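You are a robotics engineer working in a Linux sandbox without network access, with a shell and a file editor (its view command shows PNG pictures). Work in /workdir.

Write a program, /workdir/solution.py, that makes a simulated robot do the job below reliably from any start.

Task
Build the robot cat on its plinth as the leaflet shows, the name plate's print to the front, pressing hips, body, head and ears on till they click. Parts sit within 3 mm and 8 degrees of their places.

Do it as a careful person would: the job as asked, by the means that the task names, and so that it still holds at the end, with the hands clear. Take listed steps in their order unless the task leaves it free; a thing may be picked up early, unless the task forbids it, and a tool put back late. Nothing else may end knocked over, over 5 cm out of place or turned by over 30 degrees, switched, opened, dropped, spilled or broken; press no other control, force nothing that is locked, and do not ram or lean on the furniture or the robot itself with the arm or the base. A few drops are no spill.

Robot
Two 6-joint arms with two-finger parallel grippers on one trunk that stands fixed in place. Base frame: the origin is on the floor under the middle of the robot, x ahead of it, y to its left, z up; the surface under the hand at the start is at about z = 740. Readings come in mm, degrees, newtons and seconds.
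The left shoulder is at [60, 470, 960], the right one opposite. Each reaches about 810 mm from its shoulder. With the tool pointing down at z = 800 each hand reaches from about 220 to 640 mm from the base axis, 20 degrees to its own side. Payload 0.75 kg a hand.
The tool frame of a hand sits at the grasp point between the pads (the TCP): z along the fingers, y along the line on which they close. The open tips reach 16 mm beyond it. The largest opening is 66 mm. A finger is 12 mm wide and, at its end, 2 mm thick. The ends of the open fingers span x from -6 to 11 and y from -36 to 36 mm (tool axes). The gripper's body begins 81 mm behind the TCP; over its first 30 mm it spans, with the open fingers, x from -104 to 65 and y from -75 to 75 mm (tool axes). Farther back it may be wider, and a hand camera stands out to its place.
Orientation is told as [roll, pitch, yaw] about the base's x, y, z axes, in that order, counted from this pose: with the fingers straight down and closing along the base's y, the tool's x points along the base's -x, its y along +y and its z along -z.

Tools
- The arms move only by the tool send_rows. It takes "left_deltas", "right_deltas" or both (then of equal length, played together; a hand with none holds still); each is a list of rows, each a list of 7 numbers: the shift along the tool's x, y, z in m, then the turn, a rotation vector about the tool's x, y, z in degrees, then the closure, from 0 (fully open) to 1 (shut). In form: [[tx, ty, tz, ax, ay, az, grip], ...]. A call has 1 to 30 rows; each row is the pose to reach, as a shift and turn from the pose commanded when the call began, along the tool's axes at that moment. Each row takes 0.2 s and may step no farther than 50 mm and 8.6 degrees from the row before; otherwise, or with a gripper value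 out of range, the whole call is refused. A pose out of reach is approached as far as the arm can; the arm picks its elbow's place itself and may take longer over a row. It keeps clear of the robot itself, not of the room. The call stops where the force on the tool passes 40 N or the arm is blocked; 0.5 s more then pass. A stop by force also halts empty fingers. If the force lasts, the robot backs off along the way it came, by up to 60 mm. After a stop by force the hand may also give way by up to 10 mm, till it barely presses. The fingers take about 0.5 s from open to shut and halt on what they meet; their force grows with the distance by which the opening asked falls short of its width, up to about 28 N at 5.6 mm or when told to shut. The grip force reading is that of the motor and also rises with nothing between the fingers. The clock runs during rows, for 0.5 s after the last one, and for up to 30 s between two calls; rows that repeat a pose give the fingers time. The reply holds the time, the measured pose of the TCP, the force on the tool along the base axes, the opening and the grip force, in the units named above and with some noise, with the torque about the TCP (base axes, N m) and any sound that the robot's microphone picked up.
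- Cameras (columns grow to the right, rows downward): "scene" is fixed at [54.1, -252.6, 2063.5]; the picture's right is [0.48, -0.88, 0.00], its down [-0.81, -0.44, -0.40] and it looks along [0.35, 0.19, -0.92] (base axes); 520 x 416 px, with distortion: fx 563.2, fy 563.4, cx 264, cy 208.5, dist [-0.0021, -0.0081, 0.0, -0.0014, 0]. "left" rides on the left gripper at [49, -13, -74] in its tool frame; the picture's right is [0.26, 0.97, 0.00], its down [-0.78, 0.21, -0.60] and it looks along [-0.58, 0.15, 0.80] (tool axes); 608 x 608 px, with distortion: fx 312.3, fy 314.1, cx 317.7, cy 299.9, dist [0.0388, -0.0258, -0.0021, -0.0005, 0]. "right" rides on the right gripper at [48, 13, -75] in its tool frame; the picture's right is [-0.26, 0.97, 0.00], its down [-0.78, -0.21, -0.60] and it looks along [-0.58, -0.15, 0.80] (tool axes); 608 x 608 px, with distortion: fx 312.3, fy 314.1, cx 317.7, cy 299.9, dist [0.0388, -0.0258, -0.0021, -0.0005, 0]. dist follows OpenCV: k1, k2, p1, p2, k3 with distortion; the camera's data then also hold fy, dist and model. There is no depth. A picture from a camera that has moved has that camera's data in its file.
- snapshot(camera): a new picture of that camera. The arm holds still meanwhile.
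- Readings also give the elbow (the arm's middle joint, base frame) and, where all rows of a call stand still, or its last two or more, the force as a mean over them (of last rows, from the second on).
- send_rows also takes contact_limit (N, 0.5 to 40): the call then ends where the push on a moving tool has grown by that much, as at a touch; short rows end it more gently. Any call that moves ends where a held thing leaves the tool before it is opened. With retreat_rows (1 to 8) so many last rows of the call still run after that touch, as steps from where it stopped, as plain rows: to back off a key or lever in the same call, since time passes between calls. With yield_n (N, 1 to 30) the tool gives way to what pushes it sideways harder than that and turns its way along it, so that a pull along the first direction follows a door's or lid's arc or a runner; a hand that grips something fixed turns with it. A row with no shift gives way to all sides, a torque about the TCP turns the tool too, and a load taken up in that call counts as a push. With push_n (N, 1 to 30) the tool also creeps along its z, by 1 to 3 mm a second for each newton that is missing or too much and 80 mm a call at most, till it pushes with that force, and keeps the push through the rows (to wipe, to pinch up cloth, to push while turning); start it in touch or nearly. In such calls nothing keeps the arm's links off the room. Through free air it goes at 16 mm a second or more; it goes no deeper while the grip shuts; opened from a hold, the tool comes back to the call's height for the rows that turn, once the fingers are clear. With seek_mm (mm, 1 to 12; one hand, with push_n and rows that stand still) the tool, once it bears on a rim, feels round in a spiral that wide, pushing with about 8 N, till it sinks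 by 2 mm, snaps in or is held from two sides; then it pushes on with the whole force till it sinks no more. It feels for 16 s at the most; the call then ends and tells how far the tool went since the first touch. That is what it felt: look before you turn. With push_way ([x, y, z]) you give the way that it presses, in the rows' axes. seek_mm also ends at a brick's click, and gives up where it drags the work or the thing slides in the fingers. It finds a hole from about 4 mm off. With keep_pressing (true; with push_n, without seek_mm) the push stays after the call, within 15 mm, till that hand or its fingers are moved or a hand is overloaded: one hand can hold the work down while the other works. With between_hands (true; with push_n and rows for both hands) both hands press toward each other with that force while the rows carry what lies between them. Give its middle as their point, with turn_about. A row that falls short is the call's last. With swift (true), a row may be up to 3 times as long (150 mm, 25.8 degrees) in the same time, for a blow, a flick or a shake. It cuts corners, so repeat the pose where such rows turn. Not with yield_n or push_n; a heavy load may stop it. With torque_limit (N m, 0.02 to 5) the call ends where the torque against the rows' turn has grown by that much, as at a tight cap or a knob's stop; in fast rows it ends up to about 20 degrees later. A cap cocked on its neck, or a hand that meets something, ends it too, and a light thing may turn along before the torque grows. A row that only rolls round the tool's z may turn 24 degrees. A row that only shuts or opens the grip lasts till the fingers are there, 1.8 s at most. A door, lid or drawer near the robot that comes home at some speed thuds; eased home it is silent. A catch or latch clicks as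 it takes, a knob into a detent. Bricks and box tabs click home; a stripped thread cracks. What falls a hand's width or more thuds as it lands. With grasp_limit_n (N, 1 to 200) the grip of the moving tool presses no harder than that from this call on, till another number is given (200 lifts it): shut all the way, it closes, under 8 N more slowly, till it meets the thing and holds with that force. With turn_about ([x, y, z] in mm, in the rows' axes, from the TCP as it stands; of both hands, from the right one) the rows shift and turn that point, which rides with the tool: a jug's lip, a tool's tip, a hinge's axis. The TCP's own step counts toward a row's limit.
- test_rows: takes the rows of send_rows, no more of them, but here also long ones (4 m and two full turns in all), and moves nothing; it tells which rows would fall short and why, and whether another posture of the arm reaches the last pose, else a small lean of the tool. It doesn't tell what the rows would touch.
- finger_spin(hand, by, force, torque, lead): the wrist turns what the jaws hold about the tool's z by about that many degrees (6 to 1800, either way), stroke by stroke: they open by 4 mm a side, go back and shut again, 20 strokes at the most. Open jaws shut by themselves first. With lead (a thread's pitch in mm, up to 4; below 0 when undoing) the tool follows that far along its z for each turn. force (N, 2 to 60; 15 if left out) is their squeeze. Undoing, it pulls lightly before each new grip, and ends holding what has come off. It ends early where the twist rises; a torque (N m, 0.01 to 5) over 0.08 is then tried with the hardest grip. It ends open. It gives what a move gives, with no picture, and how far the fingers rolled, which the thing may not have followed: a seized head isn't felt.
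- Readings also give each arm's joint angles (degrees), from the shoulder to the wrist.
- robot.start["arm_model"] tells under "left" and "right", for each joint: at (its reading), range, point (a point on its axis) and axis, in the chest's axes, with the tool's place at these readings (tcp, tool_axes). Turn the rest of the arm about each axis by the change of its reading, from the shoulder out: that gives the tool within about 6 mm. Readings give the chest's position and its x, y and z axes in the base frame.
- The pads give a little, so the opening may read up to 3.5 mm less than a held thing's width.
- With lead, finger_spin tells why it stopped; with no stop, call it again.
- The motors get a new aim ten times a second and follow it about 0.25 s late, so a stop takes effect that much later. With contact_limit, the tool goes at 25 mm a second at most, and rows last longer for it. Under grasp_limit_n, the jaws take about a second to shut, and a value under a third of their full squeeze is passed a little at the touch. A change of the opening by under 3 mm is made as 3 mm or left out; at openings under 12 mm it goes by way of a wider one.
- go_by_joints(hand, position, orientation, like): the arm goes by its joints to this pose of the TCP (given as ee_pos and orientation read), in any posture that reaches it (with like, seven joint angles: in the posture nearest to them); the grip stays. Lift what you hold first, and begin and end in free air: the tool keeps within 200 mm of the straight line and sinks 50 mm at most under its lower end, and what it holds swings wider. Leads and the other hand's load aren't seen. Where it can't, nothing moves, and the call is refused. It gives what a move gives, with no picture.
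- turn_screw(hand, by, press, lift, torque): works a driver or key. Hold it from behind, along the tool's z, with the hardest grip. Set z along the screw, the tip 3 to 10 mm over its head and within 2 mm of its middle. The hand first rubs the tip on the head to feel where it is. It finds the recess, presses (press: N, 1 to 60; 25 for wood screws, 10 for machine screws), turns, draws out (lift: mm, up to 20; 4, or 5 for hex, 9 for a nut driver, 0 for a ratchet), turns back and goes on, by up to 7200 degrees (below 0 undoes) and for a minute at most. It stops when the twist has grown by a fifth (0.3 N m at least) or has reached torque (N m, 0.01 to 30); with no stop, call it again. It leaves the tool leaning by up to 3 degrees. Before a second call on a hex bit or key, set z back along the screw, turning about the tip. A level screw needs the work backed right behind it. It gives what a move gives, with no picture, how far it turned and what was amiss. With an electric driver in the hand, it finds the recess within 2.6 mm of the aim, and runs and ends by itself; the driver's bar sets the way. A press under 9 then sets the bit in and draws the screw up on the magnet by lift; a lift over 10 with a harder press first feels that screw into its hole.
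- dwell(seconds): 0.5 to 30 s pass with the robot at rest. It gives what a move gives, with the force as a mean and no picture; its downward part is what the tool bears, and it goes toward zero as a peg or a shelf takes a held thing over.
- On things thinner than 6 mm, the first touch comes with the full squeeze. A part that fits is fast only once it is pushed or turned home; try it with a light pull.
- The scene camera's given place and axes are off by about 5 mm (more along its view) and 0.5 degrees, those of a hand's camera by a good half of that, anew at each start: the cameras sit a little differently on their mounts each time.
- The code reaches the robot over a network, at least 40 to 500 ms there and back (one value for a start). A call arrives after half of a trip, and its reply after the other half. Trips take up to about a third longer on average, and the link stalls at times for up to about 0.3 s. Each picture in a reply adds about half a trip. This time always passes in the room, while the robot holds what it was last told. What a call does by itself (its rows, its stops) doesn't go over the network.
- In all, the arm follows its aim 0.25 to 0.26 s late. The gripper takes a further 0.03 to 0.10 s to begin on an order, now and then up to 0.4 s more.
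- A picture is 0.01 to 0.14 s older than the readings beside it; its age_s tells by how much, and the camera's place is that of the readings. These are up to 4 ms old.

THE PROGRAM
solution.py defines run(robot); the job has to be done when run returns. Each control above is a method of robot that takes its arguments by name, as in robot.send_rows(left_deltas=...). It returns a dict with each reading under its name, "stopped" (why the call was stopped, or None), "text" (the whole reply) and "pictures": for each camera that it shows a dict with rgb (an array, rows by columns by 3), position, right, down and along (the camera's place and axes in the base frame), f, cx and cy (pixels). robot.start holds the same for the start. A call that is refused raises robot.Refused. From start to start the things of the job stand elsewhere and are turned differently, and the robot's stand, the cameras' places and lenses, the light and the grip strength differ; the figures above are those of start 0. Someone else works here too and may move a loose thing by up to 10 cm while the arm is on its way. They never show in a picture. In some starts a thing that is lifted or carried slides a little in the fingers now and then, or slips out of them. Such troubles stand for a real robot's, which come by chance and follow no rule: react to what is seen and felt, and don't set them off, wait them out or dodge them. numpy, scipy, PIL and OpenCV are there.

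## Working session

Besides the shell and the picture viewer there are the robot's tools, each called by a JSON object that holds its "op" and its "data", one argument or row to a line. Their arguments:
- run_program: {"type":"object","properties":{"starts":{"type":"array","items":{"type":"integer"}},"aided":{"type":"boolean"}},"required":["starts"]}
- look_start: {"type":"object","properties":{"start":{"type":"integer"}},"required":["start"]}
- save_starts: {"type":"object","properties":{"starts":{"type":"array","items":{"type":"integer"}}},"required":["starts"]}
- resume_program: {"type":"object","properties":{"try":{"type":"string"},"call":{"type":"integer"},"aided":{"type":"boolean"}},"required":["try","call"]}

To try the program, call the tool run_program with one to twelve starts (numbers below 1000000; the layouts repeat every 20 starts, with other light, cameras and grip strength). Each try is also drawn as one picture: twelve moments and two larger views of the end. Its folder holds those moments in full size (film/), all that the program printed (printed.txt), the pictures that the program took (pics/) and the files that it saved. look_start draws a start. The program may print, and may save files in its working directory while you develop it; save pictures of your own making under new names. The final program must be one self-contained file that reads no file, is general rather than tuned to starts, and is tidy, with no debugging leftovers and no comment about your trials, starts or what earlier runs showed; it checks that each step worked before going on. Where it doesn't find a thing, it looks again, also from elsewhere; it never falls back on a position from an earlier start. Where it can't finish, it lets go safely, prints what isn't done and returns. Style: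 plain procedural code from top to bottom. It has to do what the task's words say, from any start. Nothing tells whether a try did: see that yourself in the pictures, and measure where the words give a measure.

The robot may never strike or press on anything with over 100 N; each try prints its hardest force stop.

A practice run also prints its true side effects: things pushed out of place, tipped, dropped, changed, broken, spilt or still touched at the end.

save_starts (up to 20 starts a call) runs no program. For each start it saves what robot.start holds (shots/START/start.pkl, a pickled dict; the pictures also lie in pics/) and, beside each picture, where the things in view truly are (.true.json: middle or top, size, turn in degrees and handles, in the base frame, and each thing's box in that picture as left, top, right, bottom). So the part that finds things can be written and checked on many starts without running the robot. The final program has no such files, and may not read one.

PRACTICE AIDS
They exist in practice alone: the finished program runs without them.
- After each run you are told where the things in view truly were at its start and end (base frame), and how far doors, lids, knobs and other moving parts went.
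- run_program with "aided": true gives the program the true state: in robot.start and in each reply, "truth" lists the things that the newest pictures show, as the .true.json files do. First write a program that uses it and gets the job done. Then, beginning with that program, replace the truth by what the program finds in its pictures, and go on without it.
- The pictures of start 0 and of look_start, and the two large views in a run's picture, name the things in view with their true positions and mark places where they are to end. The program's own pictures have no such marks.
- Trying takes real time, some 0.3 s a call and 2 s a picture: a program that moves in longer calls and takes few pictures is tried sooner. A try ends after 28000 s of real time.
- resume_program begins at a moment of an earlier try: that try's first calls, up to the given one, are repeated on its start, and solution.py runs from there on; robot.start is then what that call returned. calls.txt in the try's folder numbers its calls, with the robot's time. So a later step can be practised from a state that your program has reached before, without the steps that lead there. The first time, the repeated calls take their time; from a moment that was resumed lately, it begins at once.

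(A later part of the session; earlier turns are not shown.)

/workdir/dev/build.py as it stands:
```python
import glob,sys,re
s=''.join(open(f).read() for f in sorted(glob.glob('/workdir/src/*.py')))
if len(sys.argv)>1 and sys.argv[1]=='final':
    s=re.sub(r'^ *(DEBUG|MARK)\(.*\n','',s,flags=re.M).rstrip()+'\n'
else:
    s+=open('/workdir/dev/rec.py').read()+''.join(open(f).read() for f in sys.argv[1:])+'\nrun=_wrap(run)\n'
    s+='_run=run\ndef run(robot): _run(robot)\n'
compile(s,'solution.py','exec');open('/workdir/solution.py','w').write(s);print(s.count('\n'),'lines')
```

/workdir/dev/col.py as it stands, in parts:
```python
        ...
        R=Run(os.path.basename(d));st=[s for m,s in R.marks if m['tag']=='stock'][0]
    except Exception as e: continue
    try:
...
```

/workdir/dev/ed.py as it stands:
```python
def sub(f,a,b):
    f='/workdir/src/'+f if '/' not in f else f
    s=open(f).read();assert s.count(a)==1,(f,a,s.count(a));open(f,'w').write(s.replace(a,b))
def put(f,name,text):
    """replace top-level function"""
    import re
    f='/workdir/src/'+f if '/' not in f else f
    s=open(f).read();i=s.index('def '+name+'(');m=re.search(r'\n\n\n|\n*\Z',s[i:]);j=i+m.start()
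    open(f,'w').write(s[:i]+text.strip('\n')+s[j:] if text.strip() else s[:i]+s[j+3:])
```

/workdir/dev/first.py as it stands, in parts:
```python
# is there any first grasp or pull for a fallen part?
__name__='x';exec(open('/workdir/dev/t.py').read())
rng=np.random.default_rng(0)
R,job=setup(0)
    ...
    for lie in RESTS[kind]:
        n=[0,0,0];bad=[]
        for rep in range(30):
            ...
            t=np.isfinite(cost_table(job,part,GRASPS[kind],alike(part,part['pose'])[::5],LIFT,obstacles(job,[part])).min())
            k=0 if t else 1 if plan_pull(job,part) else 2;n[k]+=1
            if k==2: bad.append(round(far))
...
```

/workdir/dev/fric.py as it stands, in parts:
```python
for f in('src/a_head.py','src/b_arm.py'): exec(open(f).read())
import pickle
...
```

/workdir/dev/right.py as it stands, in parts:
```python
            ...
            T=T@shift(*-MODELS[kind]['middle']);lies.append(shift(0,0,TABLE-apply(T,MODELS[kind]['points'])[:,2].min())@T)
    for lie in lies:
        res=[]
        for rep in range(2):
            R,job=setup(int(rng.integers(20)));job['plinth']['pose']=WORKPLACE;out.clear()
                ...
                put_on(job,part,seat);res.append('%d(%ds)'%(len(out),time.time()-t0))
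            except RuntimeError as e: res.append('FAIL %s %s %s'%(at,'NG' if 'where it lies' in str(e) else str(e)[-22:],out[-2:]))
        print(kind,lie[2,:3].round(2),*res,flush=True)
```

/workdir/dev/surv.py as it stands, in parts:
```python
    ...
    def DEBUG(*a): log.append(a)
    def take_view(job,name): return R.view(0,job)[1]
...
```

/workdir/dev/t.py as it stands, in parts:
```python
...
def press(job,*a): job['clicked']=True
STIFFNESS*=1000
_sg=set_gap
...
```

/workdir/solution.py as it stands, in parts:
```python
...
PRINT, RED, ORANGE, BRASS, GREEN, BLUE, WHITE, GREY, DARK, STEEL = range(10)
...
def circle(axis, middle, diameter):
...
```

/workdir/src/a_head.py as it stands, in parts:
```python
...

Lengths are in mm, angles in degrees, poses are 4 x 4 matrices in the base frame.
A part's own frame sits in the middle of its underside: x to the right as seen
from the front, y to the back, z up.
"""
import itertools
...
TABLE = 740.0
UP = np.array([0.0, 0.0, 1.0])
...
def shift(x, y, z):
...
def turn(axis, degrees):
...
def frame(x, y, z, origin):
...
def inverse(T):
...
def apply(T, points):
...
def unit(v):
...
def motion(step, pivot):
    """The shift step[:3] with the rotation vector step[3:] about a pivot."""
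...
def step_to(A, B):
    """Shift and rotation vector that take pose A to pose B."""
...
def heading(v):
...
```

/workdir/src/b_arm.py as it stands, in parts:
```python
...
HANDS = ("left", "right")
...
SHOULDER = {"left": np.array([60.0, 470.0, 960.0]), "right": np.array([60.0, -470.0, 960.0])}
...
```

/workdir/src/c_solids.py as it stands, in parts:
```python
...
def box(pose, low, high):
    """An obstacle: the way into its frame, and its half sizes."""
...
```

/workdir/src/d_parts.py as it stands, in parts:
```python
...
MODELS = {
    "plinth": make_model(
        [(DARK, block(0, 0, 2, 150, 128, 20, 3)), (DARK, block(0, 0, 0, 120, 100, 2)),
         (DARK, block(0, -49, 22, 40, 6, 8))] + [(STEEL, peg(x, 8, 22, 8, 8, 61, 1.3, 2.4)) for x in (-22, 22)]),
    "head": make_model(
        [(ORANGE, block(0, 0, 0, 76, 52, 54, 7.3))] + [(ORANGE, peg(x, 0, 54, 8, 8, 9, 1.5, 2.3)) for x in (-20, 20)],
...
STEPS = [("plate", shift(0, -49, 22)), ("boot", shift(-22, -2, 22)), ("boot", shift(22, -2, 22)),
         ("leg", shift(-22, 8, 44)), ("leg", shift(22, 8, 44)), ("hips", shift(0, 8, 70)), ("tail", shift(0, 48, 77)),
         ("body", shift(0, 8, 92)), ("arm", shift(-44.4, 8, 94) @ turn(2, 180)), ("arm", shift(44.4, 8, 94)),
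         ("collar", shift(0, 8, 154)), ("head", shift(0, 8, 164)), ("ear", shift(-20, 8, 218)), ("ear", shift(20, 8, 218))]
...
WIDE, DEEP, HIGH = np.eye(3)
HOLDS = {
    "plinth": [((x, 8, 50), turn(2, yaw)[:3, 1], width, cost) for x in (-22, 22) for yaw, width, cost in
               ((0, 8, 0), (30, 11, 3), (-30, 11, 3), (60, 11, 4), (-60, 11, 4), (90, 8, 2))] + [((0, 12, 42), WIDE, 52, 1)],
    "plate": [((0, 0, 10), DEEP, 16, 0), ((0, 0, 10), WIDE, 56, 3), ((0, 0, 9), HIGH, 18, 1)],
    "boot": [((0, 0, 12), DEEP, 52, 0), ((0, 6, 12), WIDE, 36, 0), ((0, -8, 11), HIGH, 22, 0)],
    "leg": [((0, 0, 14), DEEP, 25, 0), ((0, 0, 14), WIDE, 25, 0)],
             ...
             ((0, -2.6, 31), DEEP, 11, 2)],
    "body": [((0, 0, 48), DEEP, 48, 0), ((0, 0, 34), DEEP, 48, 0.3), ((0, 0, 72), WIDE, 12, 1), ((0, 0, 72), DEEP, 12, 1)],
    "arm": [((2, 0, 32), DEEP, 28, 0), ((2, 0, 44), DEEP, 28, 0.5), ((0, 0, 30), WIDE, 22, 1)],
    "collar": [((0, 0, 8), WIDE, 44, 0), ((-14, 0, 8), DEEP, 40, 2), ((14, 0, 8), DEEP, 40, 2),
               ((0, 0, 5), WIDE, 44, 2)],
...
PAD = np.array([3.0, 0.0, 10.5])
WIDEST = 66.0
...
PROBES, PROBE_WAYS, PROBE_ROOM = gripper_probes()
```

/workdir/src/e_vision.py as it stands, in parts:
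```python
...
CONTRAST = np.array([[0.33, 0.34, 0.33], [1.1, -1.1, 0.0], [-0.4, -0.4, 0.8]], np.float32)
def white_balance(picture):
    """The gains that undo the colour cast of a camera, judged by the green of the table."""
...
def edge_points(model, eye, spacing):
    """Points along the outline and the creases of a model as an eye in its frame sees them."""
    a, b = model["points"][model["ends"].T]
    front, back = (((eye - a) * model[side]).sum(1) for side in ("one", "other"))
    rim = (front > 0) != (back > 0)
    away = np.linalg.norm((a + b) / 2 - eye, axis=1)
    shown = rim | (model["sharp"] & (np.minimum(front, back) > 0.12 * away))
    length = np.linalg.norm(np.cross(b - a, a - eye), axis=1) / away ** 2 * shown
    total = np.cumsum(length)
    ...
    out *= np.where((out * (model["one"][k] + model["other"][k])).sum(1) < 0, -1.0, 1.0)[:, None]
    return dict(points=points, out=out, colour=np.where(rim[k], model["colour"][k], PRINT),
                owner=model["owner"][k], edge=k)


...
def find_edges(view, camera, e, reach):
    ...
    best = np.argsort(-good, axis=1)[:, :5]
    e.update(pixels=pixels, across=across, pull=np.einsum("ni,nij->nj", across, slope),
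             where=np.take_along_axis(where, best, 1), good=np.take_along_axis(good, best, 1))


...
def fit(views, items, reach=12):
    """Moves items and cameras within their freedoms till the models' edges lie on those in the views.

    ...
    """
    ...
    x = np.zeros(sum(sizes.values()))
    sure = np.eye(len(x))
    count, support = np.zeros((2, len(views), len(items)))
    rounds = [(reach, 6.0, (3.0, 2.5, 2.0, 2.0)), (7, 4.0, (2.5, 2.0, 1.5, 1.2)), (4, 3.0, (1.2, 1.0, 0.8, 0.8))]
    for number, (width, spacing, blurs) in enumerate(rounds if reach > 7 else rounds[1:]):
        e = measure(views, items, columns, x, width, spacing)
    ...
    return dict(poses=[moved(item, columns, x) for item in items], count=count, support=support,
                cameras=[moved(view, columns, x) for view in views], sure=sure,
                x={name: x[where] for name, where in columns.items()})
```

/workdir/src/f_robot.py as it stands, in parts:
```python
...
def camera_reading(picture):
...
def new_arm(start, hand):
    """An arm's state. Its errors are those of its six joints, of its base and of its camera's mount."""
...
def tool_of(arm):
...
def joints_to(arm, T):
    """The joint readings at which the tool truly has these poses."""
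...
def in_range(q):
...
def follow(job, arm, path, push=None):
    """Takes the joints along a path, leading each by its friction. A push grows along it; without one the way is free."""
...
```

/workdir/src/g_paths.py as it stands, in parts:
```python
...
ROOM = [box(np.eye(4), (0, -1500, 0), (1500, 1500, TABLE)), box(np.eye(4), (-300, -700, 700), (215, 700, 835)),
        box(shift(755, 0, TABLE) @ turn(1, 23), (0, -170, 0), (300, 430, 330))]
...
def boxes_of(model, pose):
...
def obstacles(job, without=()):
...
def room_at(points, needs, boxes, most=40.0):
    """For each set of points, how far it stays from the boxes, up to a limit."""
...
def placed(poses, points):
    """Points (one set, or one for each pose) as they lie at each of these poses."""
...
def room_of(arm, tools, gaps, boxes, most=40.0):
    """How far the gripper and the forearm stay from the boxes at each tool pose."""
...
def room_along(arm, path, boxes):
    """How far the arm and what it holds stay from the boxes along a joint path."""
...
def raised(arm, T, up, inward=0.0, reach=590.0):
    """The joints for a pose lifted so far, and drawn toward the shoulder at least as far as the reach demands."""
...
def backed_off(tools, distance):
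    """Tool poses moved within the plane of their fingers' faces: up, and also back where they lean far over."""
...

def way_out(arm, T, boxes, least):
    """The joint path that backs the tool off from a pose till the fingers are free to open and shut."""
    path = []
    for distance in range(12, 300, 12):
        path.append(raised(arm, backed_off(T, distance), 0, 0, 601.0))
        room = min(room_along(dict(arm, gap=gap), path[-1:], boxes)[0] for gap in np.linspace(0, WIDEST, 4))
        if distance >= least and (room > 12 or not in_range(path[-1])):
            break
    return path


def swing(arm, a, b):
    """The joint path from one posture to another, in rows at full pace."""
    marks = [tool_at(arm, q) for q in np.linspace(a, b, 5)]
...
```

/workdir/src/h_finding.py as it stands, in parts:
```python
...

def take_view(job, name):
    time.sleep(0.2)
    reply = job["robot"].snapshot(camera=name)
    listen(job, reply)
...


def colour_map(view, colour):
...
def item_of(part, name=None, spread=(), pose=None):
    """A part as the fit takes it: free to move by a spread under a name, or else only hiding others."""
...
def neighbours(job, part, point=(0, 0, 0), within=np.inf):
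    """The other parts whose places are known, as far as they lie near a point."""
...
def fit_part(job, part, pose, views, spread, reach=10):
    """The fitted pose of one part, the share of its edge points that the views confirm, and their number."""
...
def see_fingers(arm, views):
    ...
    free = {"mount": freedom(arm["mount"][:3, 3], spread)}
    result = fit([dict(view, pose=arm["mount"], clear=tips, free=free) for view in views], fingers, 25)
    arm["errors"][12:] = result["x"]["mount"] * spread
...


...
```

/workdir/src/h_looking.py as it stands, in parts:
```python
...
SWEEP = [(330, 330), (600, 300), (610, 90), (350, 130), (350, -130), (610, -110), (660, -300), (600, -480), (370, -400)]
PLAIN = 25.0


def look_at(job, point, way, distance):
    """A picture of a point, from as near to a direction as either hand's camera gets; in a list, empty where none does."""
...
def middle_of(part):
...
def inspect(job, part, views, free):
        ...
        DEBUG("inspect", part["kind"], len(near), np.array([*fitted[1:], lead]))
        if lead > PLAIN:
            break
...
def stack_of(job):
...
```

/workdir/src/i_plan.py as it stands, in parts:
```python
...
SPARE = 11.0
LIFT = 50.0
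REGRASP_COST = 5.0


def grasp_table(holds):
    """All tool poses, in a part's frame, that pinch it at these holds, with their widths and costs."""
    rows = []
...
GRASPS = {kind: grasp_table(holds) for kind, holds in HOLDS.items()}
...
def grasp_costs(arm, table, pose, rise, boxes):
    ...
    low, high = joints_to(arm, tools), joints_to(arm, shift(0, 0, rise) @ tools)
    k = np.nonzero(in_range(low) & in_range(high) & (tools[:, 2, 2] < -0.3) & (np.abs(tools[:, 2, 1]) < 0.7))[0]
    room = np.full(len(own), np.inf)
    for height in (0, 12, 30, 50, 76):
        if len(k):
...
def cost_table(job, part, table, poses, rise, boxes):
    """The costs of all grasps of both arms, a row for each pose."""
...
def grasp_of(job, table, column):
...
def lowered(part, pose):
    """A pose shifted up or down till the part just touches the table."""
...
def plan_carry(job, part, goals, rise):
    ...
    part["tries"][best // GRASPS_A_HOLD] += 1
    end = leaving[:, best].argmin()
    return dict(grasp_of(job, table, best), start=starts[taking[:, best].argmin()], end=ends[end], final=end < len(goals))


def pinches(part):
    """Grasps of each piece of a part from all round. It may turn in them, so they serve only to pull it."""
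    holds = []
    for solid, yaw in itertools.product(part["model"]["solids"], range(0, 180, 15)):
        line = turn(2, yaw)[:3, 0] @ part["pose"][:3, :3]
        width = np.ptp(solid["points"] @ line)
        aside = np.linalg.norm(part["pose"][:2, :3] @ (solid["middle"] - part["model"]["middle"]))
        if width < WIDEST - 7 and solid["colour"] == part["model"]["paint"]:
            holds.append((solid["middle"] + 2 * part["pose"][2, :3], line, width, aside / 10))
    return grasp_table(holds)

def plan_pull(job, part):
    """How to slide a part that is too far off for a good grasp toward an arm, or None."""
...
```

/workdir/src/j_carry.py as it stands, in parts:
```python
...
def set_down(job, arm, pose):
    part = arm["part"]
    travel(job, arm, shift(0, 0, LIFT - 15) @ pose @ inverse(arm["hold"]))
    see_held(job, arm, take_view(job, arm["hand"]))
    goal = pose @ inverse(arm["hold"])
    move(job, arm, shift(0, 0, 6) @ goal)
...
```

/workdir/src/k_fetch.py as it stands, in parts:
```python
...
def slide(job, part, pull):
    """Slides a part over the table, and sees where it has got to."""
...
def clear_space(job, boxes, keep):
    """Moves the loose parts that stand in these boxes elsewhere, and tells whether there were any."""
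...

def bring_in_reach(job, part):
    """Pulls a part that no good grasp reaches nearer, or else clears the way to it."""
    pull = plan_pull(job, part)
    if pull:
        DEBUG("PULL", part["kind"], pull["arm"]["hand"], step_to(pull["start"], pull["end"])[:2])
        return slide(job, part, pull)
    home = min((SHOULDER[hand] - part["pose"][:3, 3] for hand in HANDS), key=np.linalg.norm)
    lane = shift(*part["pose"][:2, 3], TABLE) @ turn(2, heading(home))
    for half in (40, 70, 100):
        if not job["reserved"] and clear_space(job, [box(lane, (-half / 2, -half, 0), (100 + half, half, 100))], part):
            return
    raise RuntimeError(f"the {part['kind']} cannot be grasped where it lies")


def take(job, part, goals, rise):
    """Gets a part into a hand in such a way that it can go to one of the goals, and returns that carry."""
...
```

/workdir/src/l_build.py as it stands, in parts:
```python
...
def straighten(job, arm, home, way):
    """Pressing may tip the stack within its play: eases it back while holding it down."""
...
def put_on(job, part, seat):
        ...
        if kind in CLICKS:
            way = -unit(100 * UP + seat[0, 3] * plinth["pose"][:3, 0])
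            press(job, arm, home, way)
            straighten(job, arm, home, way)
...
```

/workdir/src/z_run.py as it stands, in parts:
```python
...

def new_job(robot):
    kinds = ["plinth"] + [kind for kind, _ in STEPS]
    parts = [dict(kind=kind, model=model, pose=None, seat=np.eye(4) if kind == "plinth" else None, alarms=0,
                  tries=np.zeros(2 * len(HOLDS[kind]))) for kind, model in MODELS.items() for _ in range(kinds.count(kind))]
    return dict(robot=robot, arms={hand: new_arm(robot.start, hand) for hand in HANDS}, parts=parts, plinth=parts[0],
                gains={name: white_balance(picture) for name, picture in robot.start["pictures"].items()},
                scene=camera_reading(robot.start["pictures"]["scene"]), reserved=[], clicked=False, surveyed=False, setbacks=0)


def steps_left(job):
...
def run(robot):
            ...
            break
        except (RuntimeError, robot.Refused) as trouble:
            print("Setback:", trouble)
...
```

```bash
cd /workdir && cat > /tmp/e1.py <<'EOF'
exec(open('/workdir/dev/ed.py').read())
sub('d_parts.py','''    "body": [((0, 0, 48), DEEP, 48, 0), ((0, 0, 34), DEEP, 48, 0.3), ((0, 0, 72), WIDE, 12, 1), ((0, 0, 72), DEEP, 12, 1)],
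''','''    "body": [((0, 0, 48), DEEP, 48, 0), ((0, 0, 34), DEEP, 48, 0.3), ((0, 0, 72), WIDE, 12, 1),
             ((0, 0, 72), DEEP, 12, 1), ((-20, 0, 31), HIGH, 62, 6), ((20, 0, 31), HIGH, 62, 6)],
''')
put('i_plan.py','pinches','''def pinches(part):
    """Grasps of each piece of a part from all round. It may turn in them, so they serve only to slide it."""
    holds, model, R = [], part["model"], part["pose"][:3, :3]
    for solid, yaw in itertools.product(model["solids"], range(0, 180, 15)):
        line, along, up = turn(2, yaw)[:3, :3].T @ R
        width, out = np.ptp(solid["points"] @ line), (solid["middle"] - model["middle"]) @ along
        if width < WIDEST - 7 and solid["colour"] == model["paint"]:
            holds.append((solid["middle"] + 2 * up + along * out / 10, line, width, abs(out) / 10))
    return grasp_table(holds)
''')
put('i_plan.py','plan_pull','''def plan_pull(job, part, ways):
    """How to slide a part in the first of these ways that is free, or None."""
    table, boxes, start = pinches(part), obstacles(job, [part]), part["pose"]
    costs = cost_table(job, part, table, [start], LIFT, boxes)[0]
    for column in [k for k in np.argsort(costs)[:12] if np.isfinite(costs[k])]:
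        pull = grasp_of(job, table, column)
        home = SHOULDER[pull["arm"]["hand"]] - middle_of(part)
        fingers = apply(pull["grasp"], PROBES + PROBE_WAYS * (pull["width"] + SPARE))
        for length, aside, yaw in ways:
            step = np.r_[turn(2, heading(home) + aside)[:3, 0] * length, 0, 0, yaw]
            poses = np.array([motion(step * share, middle_of(part)) @ start for share in np.linspace(0, 1, 7)[1:]])
            if (np.hypot(*home[:2]) > 560 or not length) and in_range(joints_to(pull["arm"], poses @ pull["grasp"])).all():
                if room_at(placed(poses, np.vstack([part["model"]["dots"], fingers])), 0, boxes[1:]).min() > 6:
                    return dict(pull, start=start, end=poses[-1])
    return None
''')
sub('i_plan.py','''REGRASP_COST = 5.0
''','''REGRASP_COST = 5.0
# Ways to slide a part: how far toward the arm, at what angle aside from that, and with what turn.
PULLS = sorted(itertools.product((70, 50, 30), range(-60, 61, 15), [0]), key=lambda w: -w[0] * np.cos(np.radians(w[1])))
TWISTS = [(0, 0, yaw) for yaw in (60, -50, 35, -25)]
''')
put('k_fetch.py','bring_in_reach','''def bring_in_reach(job, part):
    """Pulls a part that no good grasp reaches nearer, or clears the way to it, or else turns it where it lies."""
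    pull = plan_pull(job, part, PULLS)
    if not pull and not job["reserved"]:
        home = min((SHOULDER[hand] - middle_of(part) for hand in HANDS), key=np.linalg.norm)
        lane = shift(*middle_of(part)[:2], TABLE) @ turn(2, heading(home))
        for half in (40, 70, 100):
            if clear_space(job, [box(lane, (-half / 2, -half, 0), (100 + half, half, 100))], part):
                return
    pull = pull or plan_pull(job, part, TWISTS)
    if not pull:
        raise RuntimeError(f"the {part['kind']} cannot be grasped where it lies")
    DEBUG("PULL", part["kind"], pull["arm"]["hand"], step_to(pull["start"], pull["end"])[[0, 1, 5]])
    slide(job, part, pull)
''')
sub('/workdir/dev/first.py',"1 if plan_pull(job,part) else 2;n[k]+=1","1 if plan_pull(job,part,PULLS) else 3 if plan_pull(job,part,TWISTS) else 2;n[k]+=1")
sub('/workdir/dev/first.py',"n=[0,0,0]","n=[0,0,0,0]")
sub('/workdir/dev/first.py',"[::5]","[::5 if kind=='leg' else 1]")
sub('/workdir/dev/first.py',"        print(","        if n[2] or n[3]: print(")
EOF
python /tmp/e1.py; export OMP_NUM_THREADS=1 OPENBLAS_NUM_THREADS=1; time python dev/first.py
```

```text
head [ 0. -1.  0.] [27, 0, 3, 0] [660, 651, 647]
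head [0. 1. 0.] [29, 0, 1, 0] [652]
head [ 0.  -0.4 -0.9] [24, 0, 6, 0] [589, 712, 661, 467, 659, 724]
head [ 0.   0.4 -0.9] [27, 0, 3, 0] [686, 580, 656]
head [-0.6  0.  -0.8] [29, 0, 1, 0] [624]
hips [ 0.  -0.4 -0.9] [23, 1, 5, 1] [618, 626, 668, 716, 639]
hips [ 0.   0.7 -0.7] [0, 14, 0, 16] []
hips [1. 0. 0.] [26, 1, 3, 0] [723, 673, 682]
collar [0. 0. 1.] [26, 0, 4, 0] [728, 720, 682, 700]
collar [ 0.  0. -1.] [28, 0, 2, 0] [695, 672]
collar [-0.4  0.9  0. ] [26, 1, 0, 3] []
tail [-1.   0.  -0.1] [27, 2, 1, 0] [725]
tail [ 0.   1.  -0.1] [23, 5, 2, 0] [729, 719]
tail [-0.8  0.5 -0.3] [0, 13, 0, 17] []
tail [ 0.8  0.5 -0.3] [0, 14, 0, 16] []
tail [-0.6 -0.8  0.1] [25, 3, 0, 2] []
tail [ 0.6 -0.8  0.1] [20, 7, 2, 1] [530, 719]
body [ 0. -1.  0.] [29, 0, 1, 0] [718]
body [0. 1. 0.] [28, 0, 2, 0] [668, 638]
body [-0.7  0.  -0.7] [27, 1, 2, 0] [716, 693]
real	1m14.482s
user	1m13.053s
sys	0m0.993s
```

```bash
cd /workdir && cat > /tmp/e1.py <<'EOF'
exec(open('/workdir/dev/ed.py').read())
sub('i_plan.py','''            holds.append((solid["middle"] + 2 * up + along * out / 10, line, width, abs(out) / 10))
''','''            rise = max(2, TABLE + 9 - apply(part["pose"], solid["middle"])[2])
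            holds.append((solid["middle"] + up * rise + along * out / 10, line, width, abs(out) / 10))
''')
sub('/workdir/dev/right.py',"for rep in range(2)","for rep in range(int(os.environ.get('REP',2)))")
sub('/workdir/dev/right.py',"    for lie in lies:","    for lie in lies[1:int(os.environ.get('LIES',99))]:")
sub('/workdir/dev/t.py',"STIFFNESS*=1000","def straighten(*a): pass\nSTIFFNESS*=1000")
EOF
python /tmp/e1.py; export OMP_NUM_THREADS=1 OPENBLAS_NUM_THREADS=1; (python dev/first.py collar tail;  REP=5 LIES=5 timeout 500 python dev/right.py head) > /tmp/o1 2>&1 & REP=10 LIES=3 timeout 560 python dev/right.py body; wait; cat /tmp/o1
```

```text
body [ 0. -1.  0.] 1(17s) 2(18s) 2(16s) 2(40s) 1(18s) 2(20s) FAIL [529.  88.] NG ['ear L0/0', 'arm L10/10'] 2(17s) 2(19s) 1(19s)
body [0. 1. 0.] 2(20s) 2(18s) 2(18s) 2(20s) 2(20s) 2(20s) 2(19s) 2(19s) FAIL [645. 319.] NG [] 2(19s)
collar [0.4 0.9 0. ] [25, 3, 1, 1] [468]
tail [-0.8  0.5 -0.3] [0, 14, 0, 16] []
tail [ 0.8  0.5 -0.3] [0, 12, 1, 17] [465]
tail [-0.6 -0.8  0.1] [23, 4, 0, 3] []
tail [ 0.6 -0.8  0.1] [23, 5, 0, 2] []
head [ 0. -1.  0.] 2(10s) 2(22s) 2(18s) 2(24s) FAIL [360. 259.]  cannot reach that far ['hea L50/40*', 'hea L50/40']
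head [0. 1. 0.] 2(12s) 2(12s) 2(10s) 2(21s) FAIL [419. 253.]  cannot reach that far ['hea L40/50*', 'hea L50/40']
head [ 0.   -0.45 -0.89] 2(25s) FAIL [394. 230.]  cannot reach that far ['hea L47/50*', 'hea L50/40'] 2(25s) 2(24s) 2(23s)
head [ 0.    0.45 -0.89] 2(23s) 2(23s) FAIL [677. -62.] NG ['ear R0/0'] FAIL [494. 159.]  cannot reach that far ['hea L30/20*', 'hea L50/40'] 2(23s)
```

```bash
cd /workdir && sed -i 's/except RuntimeError as e: res.append(/except RuntimeError as e: import traceback;print([f.name for f in traceback.extract_tb(e.__traceback__)],[a["q"] for a in job["arms"].values()]);pickle.dump((dict(job,robot=None),part),open("\/tmp\/fail_%s%d.pkl"%(kind,at[0]),"wb"));res.append(/' dev/right.py; export OMP_NUM_THREADS=1 OPENBLAS_NUM_THREADS=1; (REP=7 LIES=2 timeout 500 python dev/right.py body >/tmp/o1) & REP=5 LIES=2 timeout 500 python dev/right.py head; wait; cat /tmp/o1
```

```text
['<module>', 'put_on', 'take', 'pick_up', 'grasp_part', 'grasp_part', 'travel'] [array([ 41.84,  38.73,  82.55, -28.63,  88.2 , 140.43]), array([ 66., -26., 121.,  -0.,  85.,  -0.])]
head [ 0. -1.  0.] 2(11s) 2(24s) 2(20s) 2(27s) FAIL [360. 259.]  cannot reach that far ['hea L50/40*', 'hea L50/40']
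['<module>', 'put_on', 'take', 'bring_in_reach'] [array([ 16.31,  38.2 ,  77.78,   2.9 ,  54.34, -15.18]), array([ 66., -26., 121.,   0.,  85.,  -0.])]
body [ 0. -1.  0.] 1(18s) 2(20s) 2(17s) 2(43s) 1(21s) 2(23s) FAIL [529.  88.] NG ['ear L0/0', 'arm L10/10']
```

```bash
cd /workdir && cat > /tmp/e1.py <<'EOF'
exec(open('/workdir/dev/ed.py').read())
put('g_paths.py','way_out','''def way_out(arm, T, boxes, least):
    """The joint path that backs the tool off from a pose till the fingers are free to open and shut."""
    path = []
    for distance in range(12, 300, 12):
        q = raised(arm, backed_off(T, distance), 0, 0, 601.0)
        if path and distance > least and not in_range(q):
            break
        path.append(q)
        room = min(room_along(dict(arm, gap=gap), [q], boxes)[0] for gap in np.linspace(0, WIDEST, 4))
        if distance >= least and room > 12:
            break
    return path
''')
sub('i_plan.py','''    k = np.nonzero(in_range(low) & in_range(high) & (tools[:, 2, 2] < -0.3) & (np.abs(tools[:, 2, 1]) < 0.7))[0]
''','''    k = np.nonzero(in_range(low) & in_range(high) & (tools[:, 2, 2] < -0.3) & (np.abs(tools[:, 2, 1]) < 0.7))[0]
    k = k[in_range(joints_to(arm, backed_off(tools[k], LIFT)))]
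''')
EOF
python /tmp/e1.py; cat > /tmp/f.py <<'EOF'
__name__='x';exec(open('/workdir/dev/t.py').read())
job,part=pickle.load(open(glob.glob('/tmp/fail_body*')[0],'rb'))
print(part['pose'],middle_of(part));B=obstacles(job,[part])
print([(p['kind'],p['pose'][:2,3].round()) for p in neighbours(job,part,part['pose'][:3,3],200)])
print(room_at(apply(part['pose'],part['model']['points'])[None],0,B[1:]))
for b in (B,B[:3]):
    print(cost_table(job,part,GRASPS['body'],[part['pose']],LIFT,b).reshape(-1,72).min(1), cost_table(job,part,pinches(part),[part['pose']],LIFT,b).min())
EOF
python /tmp/f.py
```

```text
[[ -0.38   0.     0.93 528.83]
 [ -0.93   0.    -0.38  87.66]
 [  0.    -1.     0.   764.  ]
 [  0.     0.     0.     1.  ]] [560.51  74.84 761.42]
[('plinth', array([390.,   0.])), ('hips', array([398.,   0.])), ('boot', array([388.,  22.])), ('boot', array([388., -22.])), ('tail', array([438.,   0.])), ('ear', array([411., 246.])), ('leg', array([398.,  22.])), ('leg', array([398., -22.]))]
[40.]
[inf inf inf inf inf inf inf inf inf inf inf inf] inf
[  inf   inf   inf   inf   inf   inf   inf   inf   inf   inf   inf 10.34] inf
```

```bash
cd /workdir && cat > /tmp/e1.py <<'EOF'
exec(open('/workdir/dev/ed.py').read())
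put('i_plan.py','pinches','''def pinches(part):
    """Grasps of each piece of a part from all round. It may turn in them, so they serve only to slide it."""
    holds, model, R = [], part["model"], part["pose"][:3, :3]
    for solid, yaw, slope in itertools.product(model["solids"], range(0, 180, 15), (0, -18, 18)):
        line, along, up = (turn(2, yaw) @ turn(1, slope))[:3, :3].T @ R
        width, out = np.ptp(solid["points"] @ line), (solid["middle"] - model["middle"]) @ along
        if width < WIDEST - 7 and solid["colour"] == model["paint"]:
            rise = max(2, TABLE + 9 - apply(part["pose"], solid["middle"])[2])
            holds.append((solid["middle"] + up * rise + along * out / 10, line, width, abs(out) / 10 + abs(slope)))
    return grasp_table(holds)
''')
EOF
python /tmp/e1.py; export OMP_NUM_THREADS=1 OPENBLAS_NUM_THREADS=1; python /tmp/f.py | tail -2; (time python dev/first.py head hips body >/tmp/o1 2>&1) & time timeout 570 python dev/t.py; wait; cat /tmp/o1
```

```text
[inf inf inf inf inf inf inf inf inf inf inf inf] inf
[  inf   inf   inf   inf   inf   inf   inf   inf   inf   inf   inf 10.34] inf
0 19 614 lllllrrrr S S S llllrrrrr
1 23 688 lllllrrrr S S S S PULL-hips llllrrrrr
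2 18 607 lllllrrrr S S S llllrrrrr
3 21 640 lllllrrrr S S S PULL-hips llllrrrrr
4 16 579 lllllrrrr S S S llllrrrrr
5 17 623 lllllrrrr S S S PULL-hips llllrrrrr
6 17 636 lllllrrrr S S S PULL-hips llllrrrrr
7 19 641 lllllrrrr S S S PULL-hips llllrrrrr
8 20 641 lllllrrrr S S S llllrrrrr
9 16 581 lllllrrrr S S S llllrrrrr
10 15 640 lllllrrrr S S S PULL-hips llllrrrrr
11 15 616 lllllrrrr S S S PULL-hips llllrrrrr
12 19 664 lllllrrrr S S S S llllrrrrr
13 16 610 lllllrrrr S S llllrrrrr
14 20 673 lllllrrrr PULL-hips S S S llllrrrrr
15 17 606 lllllrrrr S S S llllrrrrr
16 16 614 lllllrrrr S S S hea R40/40* llllrrrrr
17 16 603 lllllrrrr S S S llllrrrrr
18 18 612 lllllrrrr S S S llllrrrrr
19 18 621 lllllrrrr S S S hea R40/40* llllrrrrr
head [ 0. -1.  0.] [27, 0, 3, 0] [660, 651, 647]
head [0. 1. 0.] [29, 0, 1, 0] [652]
head [ 0.  -0.4 -0.9] [24, 0, 6, 0] [589, 712, 661, 467, 659, 724]
head [ 0.   0.4 -0.9] [27, 1, 2, 0] [686, 580]
head [-0.6  0.  -0.8] [29, 0, 1, 0] [624]
hips [ 0.  -0.4 -0.9] [23, 5, 1, 1] [716]
hips [ 0.   0.7 -0.7] [0, 14, 0, 16] []
body [0. 1. 0.] [29, 0, 1, 0] [676]
real	1m4.890s
user	1m1.595s
sys	0m1.650s

real	5m57.453s
user	6m56.304s
sys	0m3.234s
```

```bash
cd /workdir && cat > /tmp/f.py <<'EOF'
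__name__='x';exec(open('/workdir/dev/t.py').read())
job,part=pickle.load(open(glob.glob('/tmp/fail_body*')[0],'rb'))
g,w,c=pinches(part);arm=job['arms']['left'];T=part['pose']@g
k=np.nonzero(in_range(joints_to(arm,T))&in_range(joints_to(arm,shift(0,0,50)@T))&(T[:,2,2]<-.3))[0];print(len(g),len(k))
B=ROOM+boxes_of(part['model'],part['pose'])
r=np.array([room_of(arm,backed_off(T[k],h),np.minimum(w[k]+SPARE,66),B,6.) for h in (0,12,30,50,76)])
for i in np.argsort(-r.min(0))[:5]: print(r[:,i],apply(g[k[i]],PAD),w[k[i]],T[k[i],2,:3])
print([(apply(inverse(a),[0,0,0]),h) for a,h in boxes_of(part['model'],np.eye(4))])
print(cost_table(job,part,[g,w,c],[part['pose']],LIFT,ROOM).min())
EOF
python /tmp/f.py
```

```text
7776 734
[-0.13  0.38  6.    6.    6.  ] [-42.89  -1.9   32.91] 35.82202997950053 [ 0.29 -0.31 -0.91]
[-0.16  0.34  6.    6.    6.  ] [-42.89  -1.9   32.91] 35.82202997950053 [-0.44  0.31 -0.84]
[-0.32  2.05  5.63  6.    6.  ] [-42.77  -1.9   31.9 ] 35.83858956110139 [-0.64  0.31 -0.7 ]
[-0.42  6.    6.    6.    6.  ] [-42.77  -1.9   31.9 ] 35.83858956110139 [-0.75  0.31 -0.58]
[-0.47  0.03  6.    6.    6.  ] [-42.89  -1.9   32.91] 35.82202997950053 [-0.58  0.31 -0.75]
[(array([ 0.,  0., 31.]), array([33., 24., 31.])), (array([ 0.,  0., 74.]), array([ 6.,  6., 12.])), (array([-39.,   0.,  33.]), array([ 2.,  6., 17.])), (array([39.,  0., 33.]), array([ 2.,  6., 17.]))]
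inf
```

```bash
cd /workdir && sed -i 's|along \* out / 10, line|along * out / 7, line|' src/i_plan.py && python /tmp/f.py | tail -1 && python dev/build.py final && awk 'length>120{print FILENAME":"FNR": "length": "$0}' src/*.py | grep -v -E "DEBUG|MARK" ; cat > dev/lint.py <<'EOF'
import ast,re
s=open('/workdir/solution.py').read();t=ast.parse(s)
for f in [n for n in t.body if isinstance(n,ast.FunctionDef)]:
    st={n.id for n in ast.walk(f) if isinstance(n,ast.Name) and isinstance(n.ctx,ast.Store)}|{a.arg for a in f.args.args}
    ld={n.id for n in ast.walk(f) if isinstance(n,ast.Name) and isinstance(n.ctx,ast.Load)}
    if st-ld-{'_'}: print('unused in',f.name,st-ld-{'_'})
    if len(re.findall(r'\b'+f.name+r'\b',s))<2 and f.name!='run': print('unused function',f.name)
    top={n.name for n in t.body if isinstance(n,ast.FunctionDef)}
    if st&top: print('shadow',f.name,st&top)
for n in t.body:
    if isinstance(n,ast.Assign):
        for m in ast.walk(n.targets[0]):
            if isinstance(m,ast.Name) and len(re.findall(r'\b'+m.id+r'\b',s))<2: print('unused constant',m.id)
for k in set(re.findall(r'[ (](\w+)=',s)):
    if '"%s"'%k not in s: print('key?',k,end='; ')
EOF
python dev/lint.py
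```

```text
7.631257269260134
1940 lines
src/d_parts.py:34: 124:          (ORANGE, np.vstack([circle(2, [0, 0, 0], 1) * [11, 12.8, 1] + end for end in ([0, -2.6, 40.8], [0, 13.4, 67.2])])),
src/d_parts.py:65: 123:          ("collar", shift(0, 8, 154)), ("head", shift(0, 8, 164)), ("ear", shift(-20, 8, 218)), ("ear", shift(20, 8, 218))]
src/d_parts.py:77: 125:                ((0, 8, 0), (30, 11, 3), (-30, 11, 3), (60, 11, 4), (-60, 11, 4), (90, 8, 2))] + [((0, 12, 42), WIDE, 52, 1)],
src/e_vision.py:4: 122: HUES = {RED: (-3, 20, 0.2), ORANGE: (-55, 16, 0.18), BRASS: (-79, 14, 0.2), GREEN: (-135, 14, 0.4), BLUE: (128, 28, 0.12)}
src/f_robot.py:150: 122:     """Takes the joints along a path, leading each by its friction. A push grows along it; without one the way is free."""
src/g_paths.py:34: 123:             apart = np.sqrt(sum(np.maximum(d, 0) ** 2 for d in (x, y, z))) + np.minimum(np.maximum(np.maximum(x, y), z), 0)
src/g_paths.py:50: 128:     return np.minimum(room_at(placed(tools, probes), PROBE_ROOM, boxes, most), room_at(placed(tools, forearm), 50, boxes, most))
src/g_paths.py:108: 127:         vias = [(up + inward, inward, raised(arm, T, up, inward)) for up in (25, 60, 110, 170, 240) for inward in (0, 80, 160)]
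src/g_paths.py:115: 128:         if (room_along(arm, between, boxes) >= np.minimum(margin, np.minimum(first[2] + grown, second[2] + grown[::-1]))).all():
src/h_finding.py:161: 121:     items = [item_of(part, "part", spread, pose)] + [item_of(other) for other in neighbours(job, part, pose[:3, 3], 220)]
src/h_finding.py:192: 129:             inner, ring = (np.log(view["image"][zone] + 12.0) @ CONTRAST.T for zone in (clear & ~zones[0], zones[1] & ~zones[2]))
src/h_finding.py:299: 127:         blobs = [cv2.medianBlur(((colour_map(view, colour) < 0.5) | ~view["clear"]).astype(np.uint8), 5) for colour in colours]
src/h_looking.py:10: 123:     """A picture of a point, from as near to a direction as either hand's camera gets; in a list, empty where none does."""
src/h_looking.py:38: 129:     sides = [side for side in np.vstack([-part["pose"][:3, :3].T, part["pose"][:3, :3].T])[[1, 4, 0, 3, 2, 5]] if side[2] > -0.8]
src/i_plan.py:83: 127:     return lowered(part, motion(np.r_[0, 0, 0, np.degrees(np.arcsin(np.cross(up, UP)))], points[points[:, 2].argmin()]) @ pose)
src/i_plan.py:90: 123:     taking, direct = cost_table(job, part, table, starts, LIFT, boxes), 2 * cost_table(job, part, table, ends, rise, boxes)
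src/i_plan.py:92: 132:     leans = [lowered(part, turn(axis, angle) @ shift(0, 0, -TABLE) @ lie) for lie in lies for axis in (0, 1) for angle in (-16, 16)]
src/i_plan.py:107: 122:     return dict(grasp_of(job, table, best), start=starts[taking[:, best].argmin()], end=ends[end], final=end < len(goals))
src/i_plan.py:133: 123:             if (np.hypot(*home[:2]) > 560 or not length) and in_range(joints_to(pull["arm"], poses @ pull["grasp"])).all():
src/j_carry.py:4: 122:     """Measures how the part sits in the fingers, where it may have slid or turned, and tells whether it is seen there."""
src/j_carry.py:36: 121:     pose, share, count = max((fit_part(job, part, pose, [view], (3, 3, 0, 0, 0, 5), 20) for pose in poses), key=worth_of)
src/j_carry.py:107: 121:     costs = [grasp_costs(arm, table, pose, LIFT, obstacles(job, [part]))[0] + 10 * (pose[2, 2] < 0.95) for pose in poses]
src/l_build.py:11: 124:     items = [dict(item_of(part), free=free, weight=1.0 if part["kind"] == BEARER[kind] else 0.25) for part in stack_of(job)]
src/l_build.py:85: 122:     return np.hypot(*off[:2]) < 2.5 and abs(off[2]) < 2.2 and np.linalg.norm(off[3:5 if part["kind"] == "leg" else 6]) < 5
src/l_build.py:120: 129:         views = [view for side in (-1, 1) for view in look_at(job, middle_of(part), plinth["pose"][:3, :3] @ [side, -1, 1], 170)]
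src/z_run.py:9: 124:                   tries=np.zeros(2 * len(HOLDS[kind]))) for kind, model in MODELS.items() for _ in range(kinds.count(kind))]
src/z_run.py:12: 127:                 scene=camera_reading(robot.start["pictures"]["scene"]), reserved=[], clicked=False, surveyed=False, setbacks=0)
shadow joints_for {'swing'}
unused in fit {'number'}
key? camera; key? key; key? edge; key? reach; key? without; key? repeat; key? push; key? pixels; key? pace; key? margin; key? orientation; key? inward; key? marks; key? across; key? point; key? axis; key? keepdims; key? spread; key? sure; key? like; key? default; key? borderMode; key? indexing; key? size; key? within; key? most; key? roll; key? by_plinth; 
```

```bash
cd /workdir && cat > /tmp/e1.py <<'EOF'
exec(open('/workdir/dev/ed.py').read())
sub('a_head.py','''Lengths are in mm, angles in degrees, poses are 4 x 4 matrices in the base frame.
A part's own frame sits in the middle of its underside: x to the right as seen
from the front, y to the back, z up.
''','''Both hands first look the kit over. Fitting solid models of the parts to those pictures
tells where the parts lie and what is amiss in the arms' readings. The plinth is then slid
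to where both arms reach, and the parts go on in the leaflet's order, each checked in the
fingers, on its peg and in its seat. After a setback the table is looked over again.

Lengths are in mm, angles in degrees, poses are 4 x 4 matrices in the base frame.
A part's own frame sits in the middle of its underside: x to the right as seen
from the front, y to the back, z up. Its pose is None while its place is unknown,
and its seat, in the plinth's frame, is None until it has been put on.
''')
s=open('/workdir/src/b_arm.py').read().replace('swing','waist');open('/workdir/src/b_arm.py','w').write(s)
sub('d_parts.py','''         (ORANGE, np.vstack([circle(2, [0, 0, 0], 1) * [11, 12.8, 1] + end for end in ([0, -2.6, 40.8], [0, 13.4, 67.2])])),
''','''         (ORANGE, np.vstack([circle(2, [0, 0, 0], 1) * [11, 12.8, 1] + end
                             for end in ([0, -2.6, 40.8], [0, 13.4, 67.2])])),
''')
sub('d_parts.py','''         ("collar", shift(0, 8, 154)), ("head", shift(0, 8, 164)), ("ear", shift(-20, 8, 218)), ("ear", shift(20, 8, 218))]
''','''         ("collar", shift(0, 8, 154)), ("head", shift(0, 8, 164)),
         ("ear", shift(-20, 8, 218)), ("ear", shift(20, 8, 218))]
''')
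sub('d_parts.py','''(90, 8, 2))] + [((0, 12, 42), WIDE, 52, 1)],
''','''(90, 8, 2))]
    + [((0, 12, 42), WIDE, 52, 1)],
''')
sub('e_vision.py','''BRASS: (-79, 14, 0.2), GREEN''','''BRASS: (-79, 14, 0.2),
        GREEN''')
sub('e_vision.py','''    return dict(points=points, out=out, colour=np.where(rim[k], model["colour"][k], PRINT),
                owner=model["owner"][k], edge=k)''','''    return dict(points=points, out=out, colour=np.where(rim[k], model["colour"][k], PRINT), owner=model["owner"][k])''')
sub('e_vision.py','''    e.update(pixels=pixels, across=across, pull=np.einsum("ni,nij->nj", across, slope),
''','''    e.update(pull=np.einsum("ni,nij->nj", across, slope),
''')
sub('e_vision.py','''    sure = np.eye(len(x))
    count''','''    count''')
sub('e_vision.py','''    for number, (width, spacing, blurs) in enumerate(rounds if reach > 7 else rounds[1:]):''','''    for width, spacing, blurs in rounds if reach > 7 else rounds[1:]:''')
sub('e_vision.py',''' for view in views], sure=sure,''',''' for view in views],''')
sub('f_robot.py','''    """Takes the joints along a path, leading each by its friction. A push grows along it; without one the way is free."""''','''    """Takes the joints along a path, leading each by its friction. A push grows along it; None means free air."""''')
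sub('g_paths.py','''            apart = np.sqrt(sum(np.maximum(d, 0) ** 2 for d in (x, y, z))) + np.minimum(np.maximum(np.maximum(x, y), z), 0)
''','''            inside = np.minimum(np.maximum(np.maximum(x, y), z), 0)
            apart = np.sqrt(sum(np.maximum(d, 0) ** 2 for d in (x, y, z))) + inside
''')
sub('g_paths.py','''PROBE_ROOM, boxes, most), room_at(''','''PROBE_ROOM, boxes, most),
                      room_at(''')
sub('g_paths.py','''raised(arm, T, up, inward)) for up in''','''raised(arm, T, up, inward))
                for up in''')
sub('g_paths.py','''        if (room_along(arm, between, boxes) >= np.minimum(margin, np.minimum(first[2] + grown, second[2] + grown[::-1]))).all():
''','''        needed = np.minimum(margin, np.minimum(first[2] + grown, second[2] + grown[::-1]))
        if (room_along(arm, between, boxes) >= needed).all():
''')
sub('h_finding.py','''    items = [item_of(part, "part", spread, pose)] + [item_of(other) for other in neighbours(job, part, pose[:3, 3], 220)]
    result = fit(views, items, reach)
''','''    others = [item_of(other) for other in neighbours(job, part, pose[:3, 3], 220)]
    result = fit(views, [item_of(part, "part", spread, pose)] + others, reach)
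''')
sub('h_finding.py','''@ CONTRAST.T for zone in (clear''','''@ CONTRAST.T
                           for zone in (clear''')
sub('h_finding.py','''        blobs = [cv2.medianBlur(((colour_map(view, colour) < 0.5) | ~view["clear"]).astype(np.uint8), 5) for colour in colours]
''','''        blobs = [cv2.medianBlur(((colour_map(view, colour) < 0.5) | ~view["clear"]).astype(np.uint8), 5)
                 for colour in colours]
''')
sub('h_finding.py','''def take_view(job, name):
''','''def take_view(job, name):
    """A new picture with its camera's true pose. Pictures lag behind the readings, so the arm first comes to rest."""
''')
sub('h_looking.py','''    """A picture of a point, from as near to a direction as either hand's camera gets; in a list, empty where none does."""''','''    """A list with a view of a point from as near to a direction as either hand gets; empty where none gets there."""''')
sub('h_looking.py','''    sides = [side for side in np.vstack([-part["pose"][:3, :3].T, part["pose"][:3, :3].T])[[1, 4, 0, 3, 2, 5]] if side[2] > -0.8]
    for side in [None] + sides:
''','''    sides = [sign * part["pose"][:3, axis] for axis in (1, 0, 2) for sign in (-1, 1)]
    for side in [None] + [side for side in sides if side[2] > -0.8]:
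''')
sub('h_looking.py','''PLAIN = 25.0
''','''PLAIN_LEAD = 25.0
''')
sub('h_looking.py','lead > PLAIN:','lead > PLAIN_LEAD:')
sub('i_plan.py','''    return lowered(part, motion(np.r_[0, 0, 0, np.degrees(np.arcsin(np.cross(up, UP)))], points[points[:, 2].argmin()]) @ pose)
''','''    tipping = np.r_[0, 0, 0, np.degrees(np.arcsin(np.cross(up, UP)))]
    return lowered(part, motion(tipping, points[points[:, 2].argmin()]) @ pose)
''')
sub('i_plan.py','''    taking, direct = cost_table(job, part, table, starts, LIFT, boxes), 2 * cost_table(job, part, table, ends, rise, boxes)
''','''    taking = cost_table(job, part, table, starts, LIFT, boxes)
    direct = 2 * cost_table(job, part, table, ends, rise, boxes)
''')
sub('i_plan.py','''@ lie) for lie in lies for axis''','''@ lie)
             for lie in lies for axis''')
sub('i_plan.py','''    end = leaving[:, best].argmin()
    return dict(grasp_of(job, table, best), start=starts[taking[:, best].argmin()], end=ends[end], final=end < len(goals))
''','''    start, end = taking[:, best].argmin(), leaving[:, best].argmin()
    return dict(grasp_of(job, table, best), start=starts[start], end=ends[end], final=end < len(goals))
''')
sub('i_plan.py','''        for length, aside, yaw in ways:
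''','''        points = np.vstack([part["model"]["dots"], fingers])
        for length, aside, yaw in [way for way in ways if np.hypot(*home[:2]) > 560 or not way[0]]:
''')
sub('i_plan.py','''            if (np.hypot(*home[:2]) > 560 or not length) and in_range(joints_to(pull["arm"], poses @ pull["grasp"])).all():
                if room_at(placed(poses, np.vstack([part["model"]["dots"], fingers])), 0, boxes[1:]).min() > 6:
                    return dict(pull, start=start, end=poses[-1])
''','''            reached = in_range(joints_to(pull["arm"], poses @ pull["grasp"])).all()
            if reached and room_at(placed(poses, points), 0, boxes[1:]).min() > 6:
                return dict(pull, start=start, end=poses[-1])
''')
sub('j_carry.py','''    """Measures how the part sits in the fingers, where it may have slid or turned, and tells whether it is seen there."""''','''    """Measures how the part sits in the fingers, where it may have slid or turned, and tells whether it is seen."""''')
sub('j_carry.py','''    pose, share, count = max((fit_part(job, part, pose, [view], (3, 3, 0, 0, 0, 5), 20) for pose in poses), key=worth_of)
''','''    fits = [fit_part(job, part, pose, [view], (3, 3, 0, 0, 0, 5), 20) for pose in poses]
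    pose, share, count = max(fits, key=worth_of)
''')
sub('j_carry.py','''    part = arm["part"]
    follow(job, arm, way_out(arm, tool_of(arm), obstacles(job, [part]), 0))
''','''    part = arm["part"]
    boxes = obstacles(job, [part])
    follow(job, arm, way_out(arm, tool_of(arm), boxes, 0))
''')
sub('j_carry.py','LIFT, obstacles(job, [part]))[0]','LIFT, boxes)[0]')
sub('l_build.py','''else 0.25) for part in stack_of(job)]''','''else 0.25)
             for part in stack_of(job)]''')
sub('l_build.py','''    return np.hypot(*off[:2]) < 2.5 and abs(off[2]) < 2.2 and np.linalg.norm(off[3:5 if part["kind"] == "leg" else 6]) < 5
''','''    askew = np.linalg.norm(off[3:5] if part["kind"] == "leg" else off[3:])
    return np.hypot(*off[:2]) < 2.5 and abs(off[2]) < 2.2 and askew < 5
''')
sub('l_build.py','''        views = [view for side in (-1, 1) for view in look_at(''','''        views = [view for side in (-1, 1)
                 for view in look_at(''')
sub('l_build.py','''            way = -unit(100 * UP + seat[0, 3] * plinth["pose"][:3, 0])
''','''            # Off the cat's middle the push leans inward, so that it does not tip what bears the part.
            way = -unit(100 * UP + seat[0, 3] * plinth["pose"][:3, 0])
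''')
put('z_run.py','new_job','''def new_job(robot):
    kinds, pictures = ["plinth"] + [kind for kind, _ in STEPS], robot.start["pictures"]
    parts = [dict(kind=kind, model=model, pose=None, seat=np.eye(4) if kind == "plinth" else None,
                  alarms=0, tries=np.zeros(2 * len(HOLDS[kind])))
             for kind, model in MODELS.items() for _ in range(kinds.count(kind))]
    return dict(robot=robot, arms={hand: new_arm(robot.start, hand) for hand in HANDS}, parts=parts, plinth=parts[0],
                gains={name: white_balance(picture) for name, picture in pictures.items()},
                scene=camera_reading(pictures["scene"]), reserved=[], clicked=False, surveyed=False, setbacks=0)
''')
s=open('/workdir/src/z_run.py').read().replace('except (RuntimeError, robot.Refused) as','except Exception as');open('/workdir/src/z_run.py','w').write(s)
EOF
python /tmp/e1.py && python dev/build.py final && awk 'length>120{print FILENAME":"FNR": "length": "$0}' solution.py; python dev/lint.py | head -5; grep -n -E "DEBUG|MARK|truth|open\(|pickle|\"(edge|sure|pixels|across)\"" solution.py; export OMP_NUM_THREADS=1 OPENBLAS_NUM_THREADS=1; (timeout 500 python dev/surv.py '017_start80' 2>&1 | tail -4 | cut -c1-250) & timeout 500 python dev/t.py 14 16 | cut -c1-400; wait
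```

```text
1966 lines
key? without; key? marks; key? spread; key? push; key? indexing; key? by_plinth; key? reach; key? margin; key? borderMode; key? most; key? orientation; key? like; key? roll; key? default; key? key; key? pace; key? axis; key? camera; key? point; key? repeat; key? size; key? keepdims; key? within; key? inward; 017_start80 18 missing [] sd [1.45 0.99] twins [] worst [(0.47, 'plate'), (0.5, 'tail')] false (0.05, 'tail') adj 0.91
14 19 673 lllllrrrr boo R0/0 boo L0/0 leg R0/0 PULL-hips hip L30/30 S S S pla L0/0 boo L0/0 boo R0/0 leg L20/20 leg R0/0 hip L10/10 tai R10/10 bod L20/20 arm L20/20 arm R20/20 col R10/10 hea R30/30 ear L20/20 ear R20/20 llllrrrrr
16 15 614 lllllrrrr boo L0/0 S S S pla L0/0 boo L0/0 boo R0/0 leg L20/20 leg R20/20 hip L50/50 tai R10/10 bod L10/10 arm L20/20 arm R20/20 col R10/10 hea R40/40* hea R10/10 ear L10/10 ear R10/10 llllrrrrr
```

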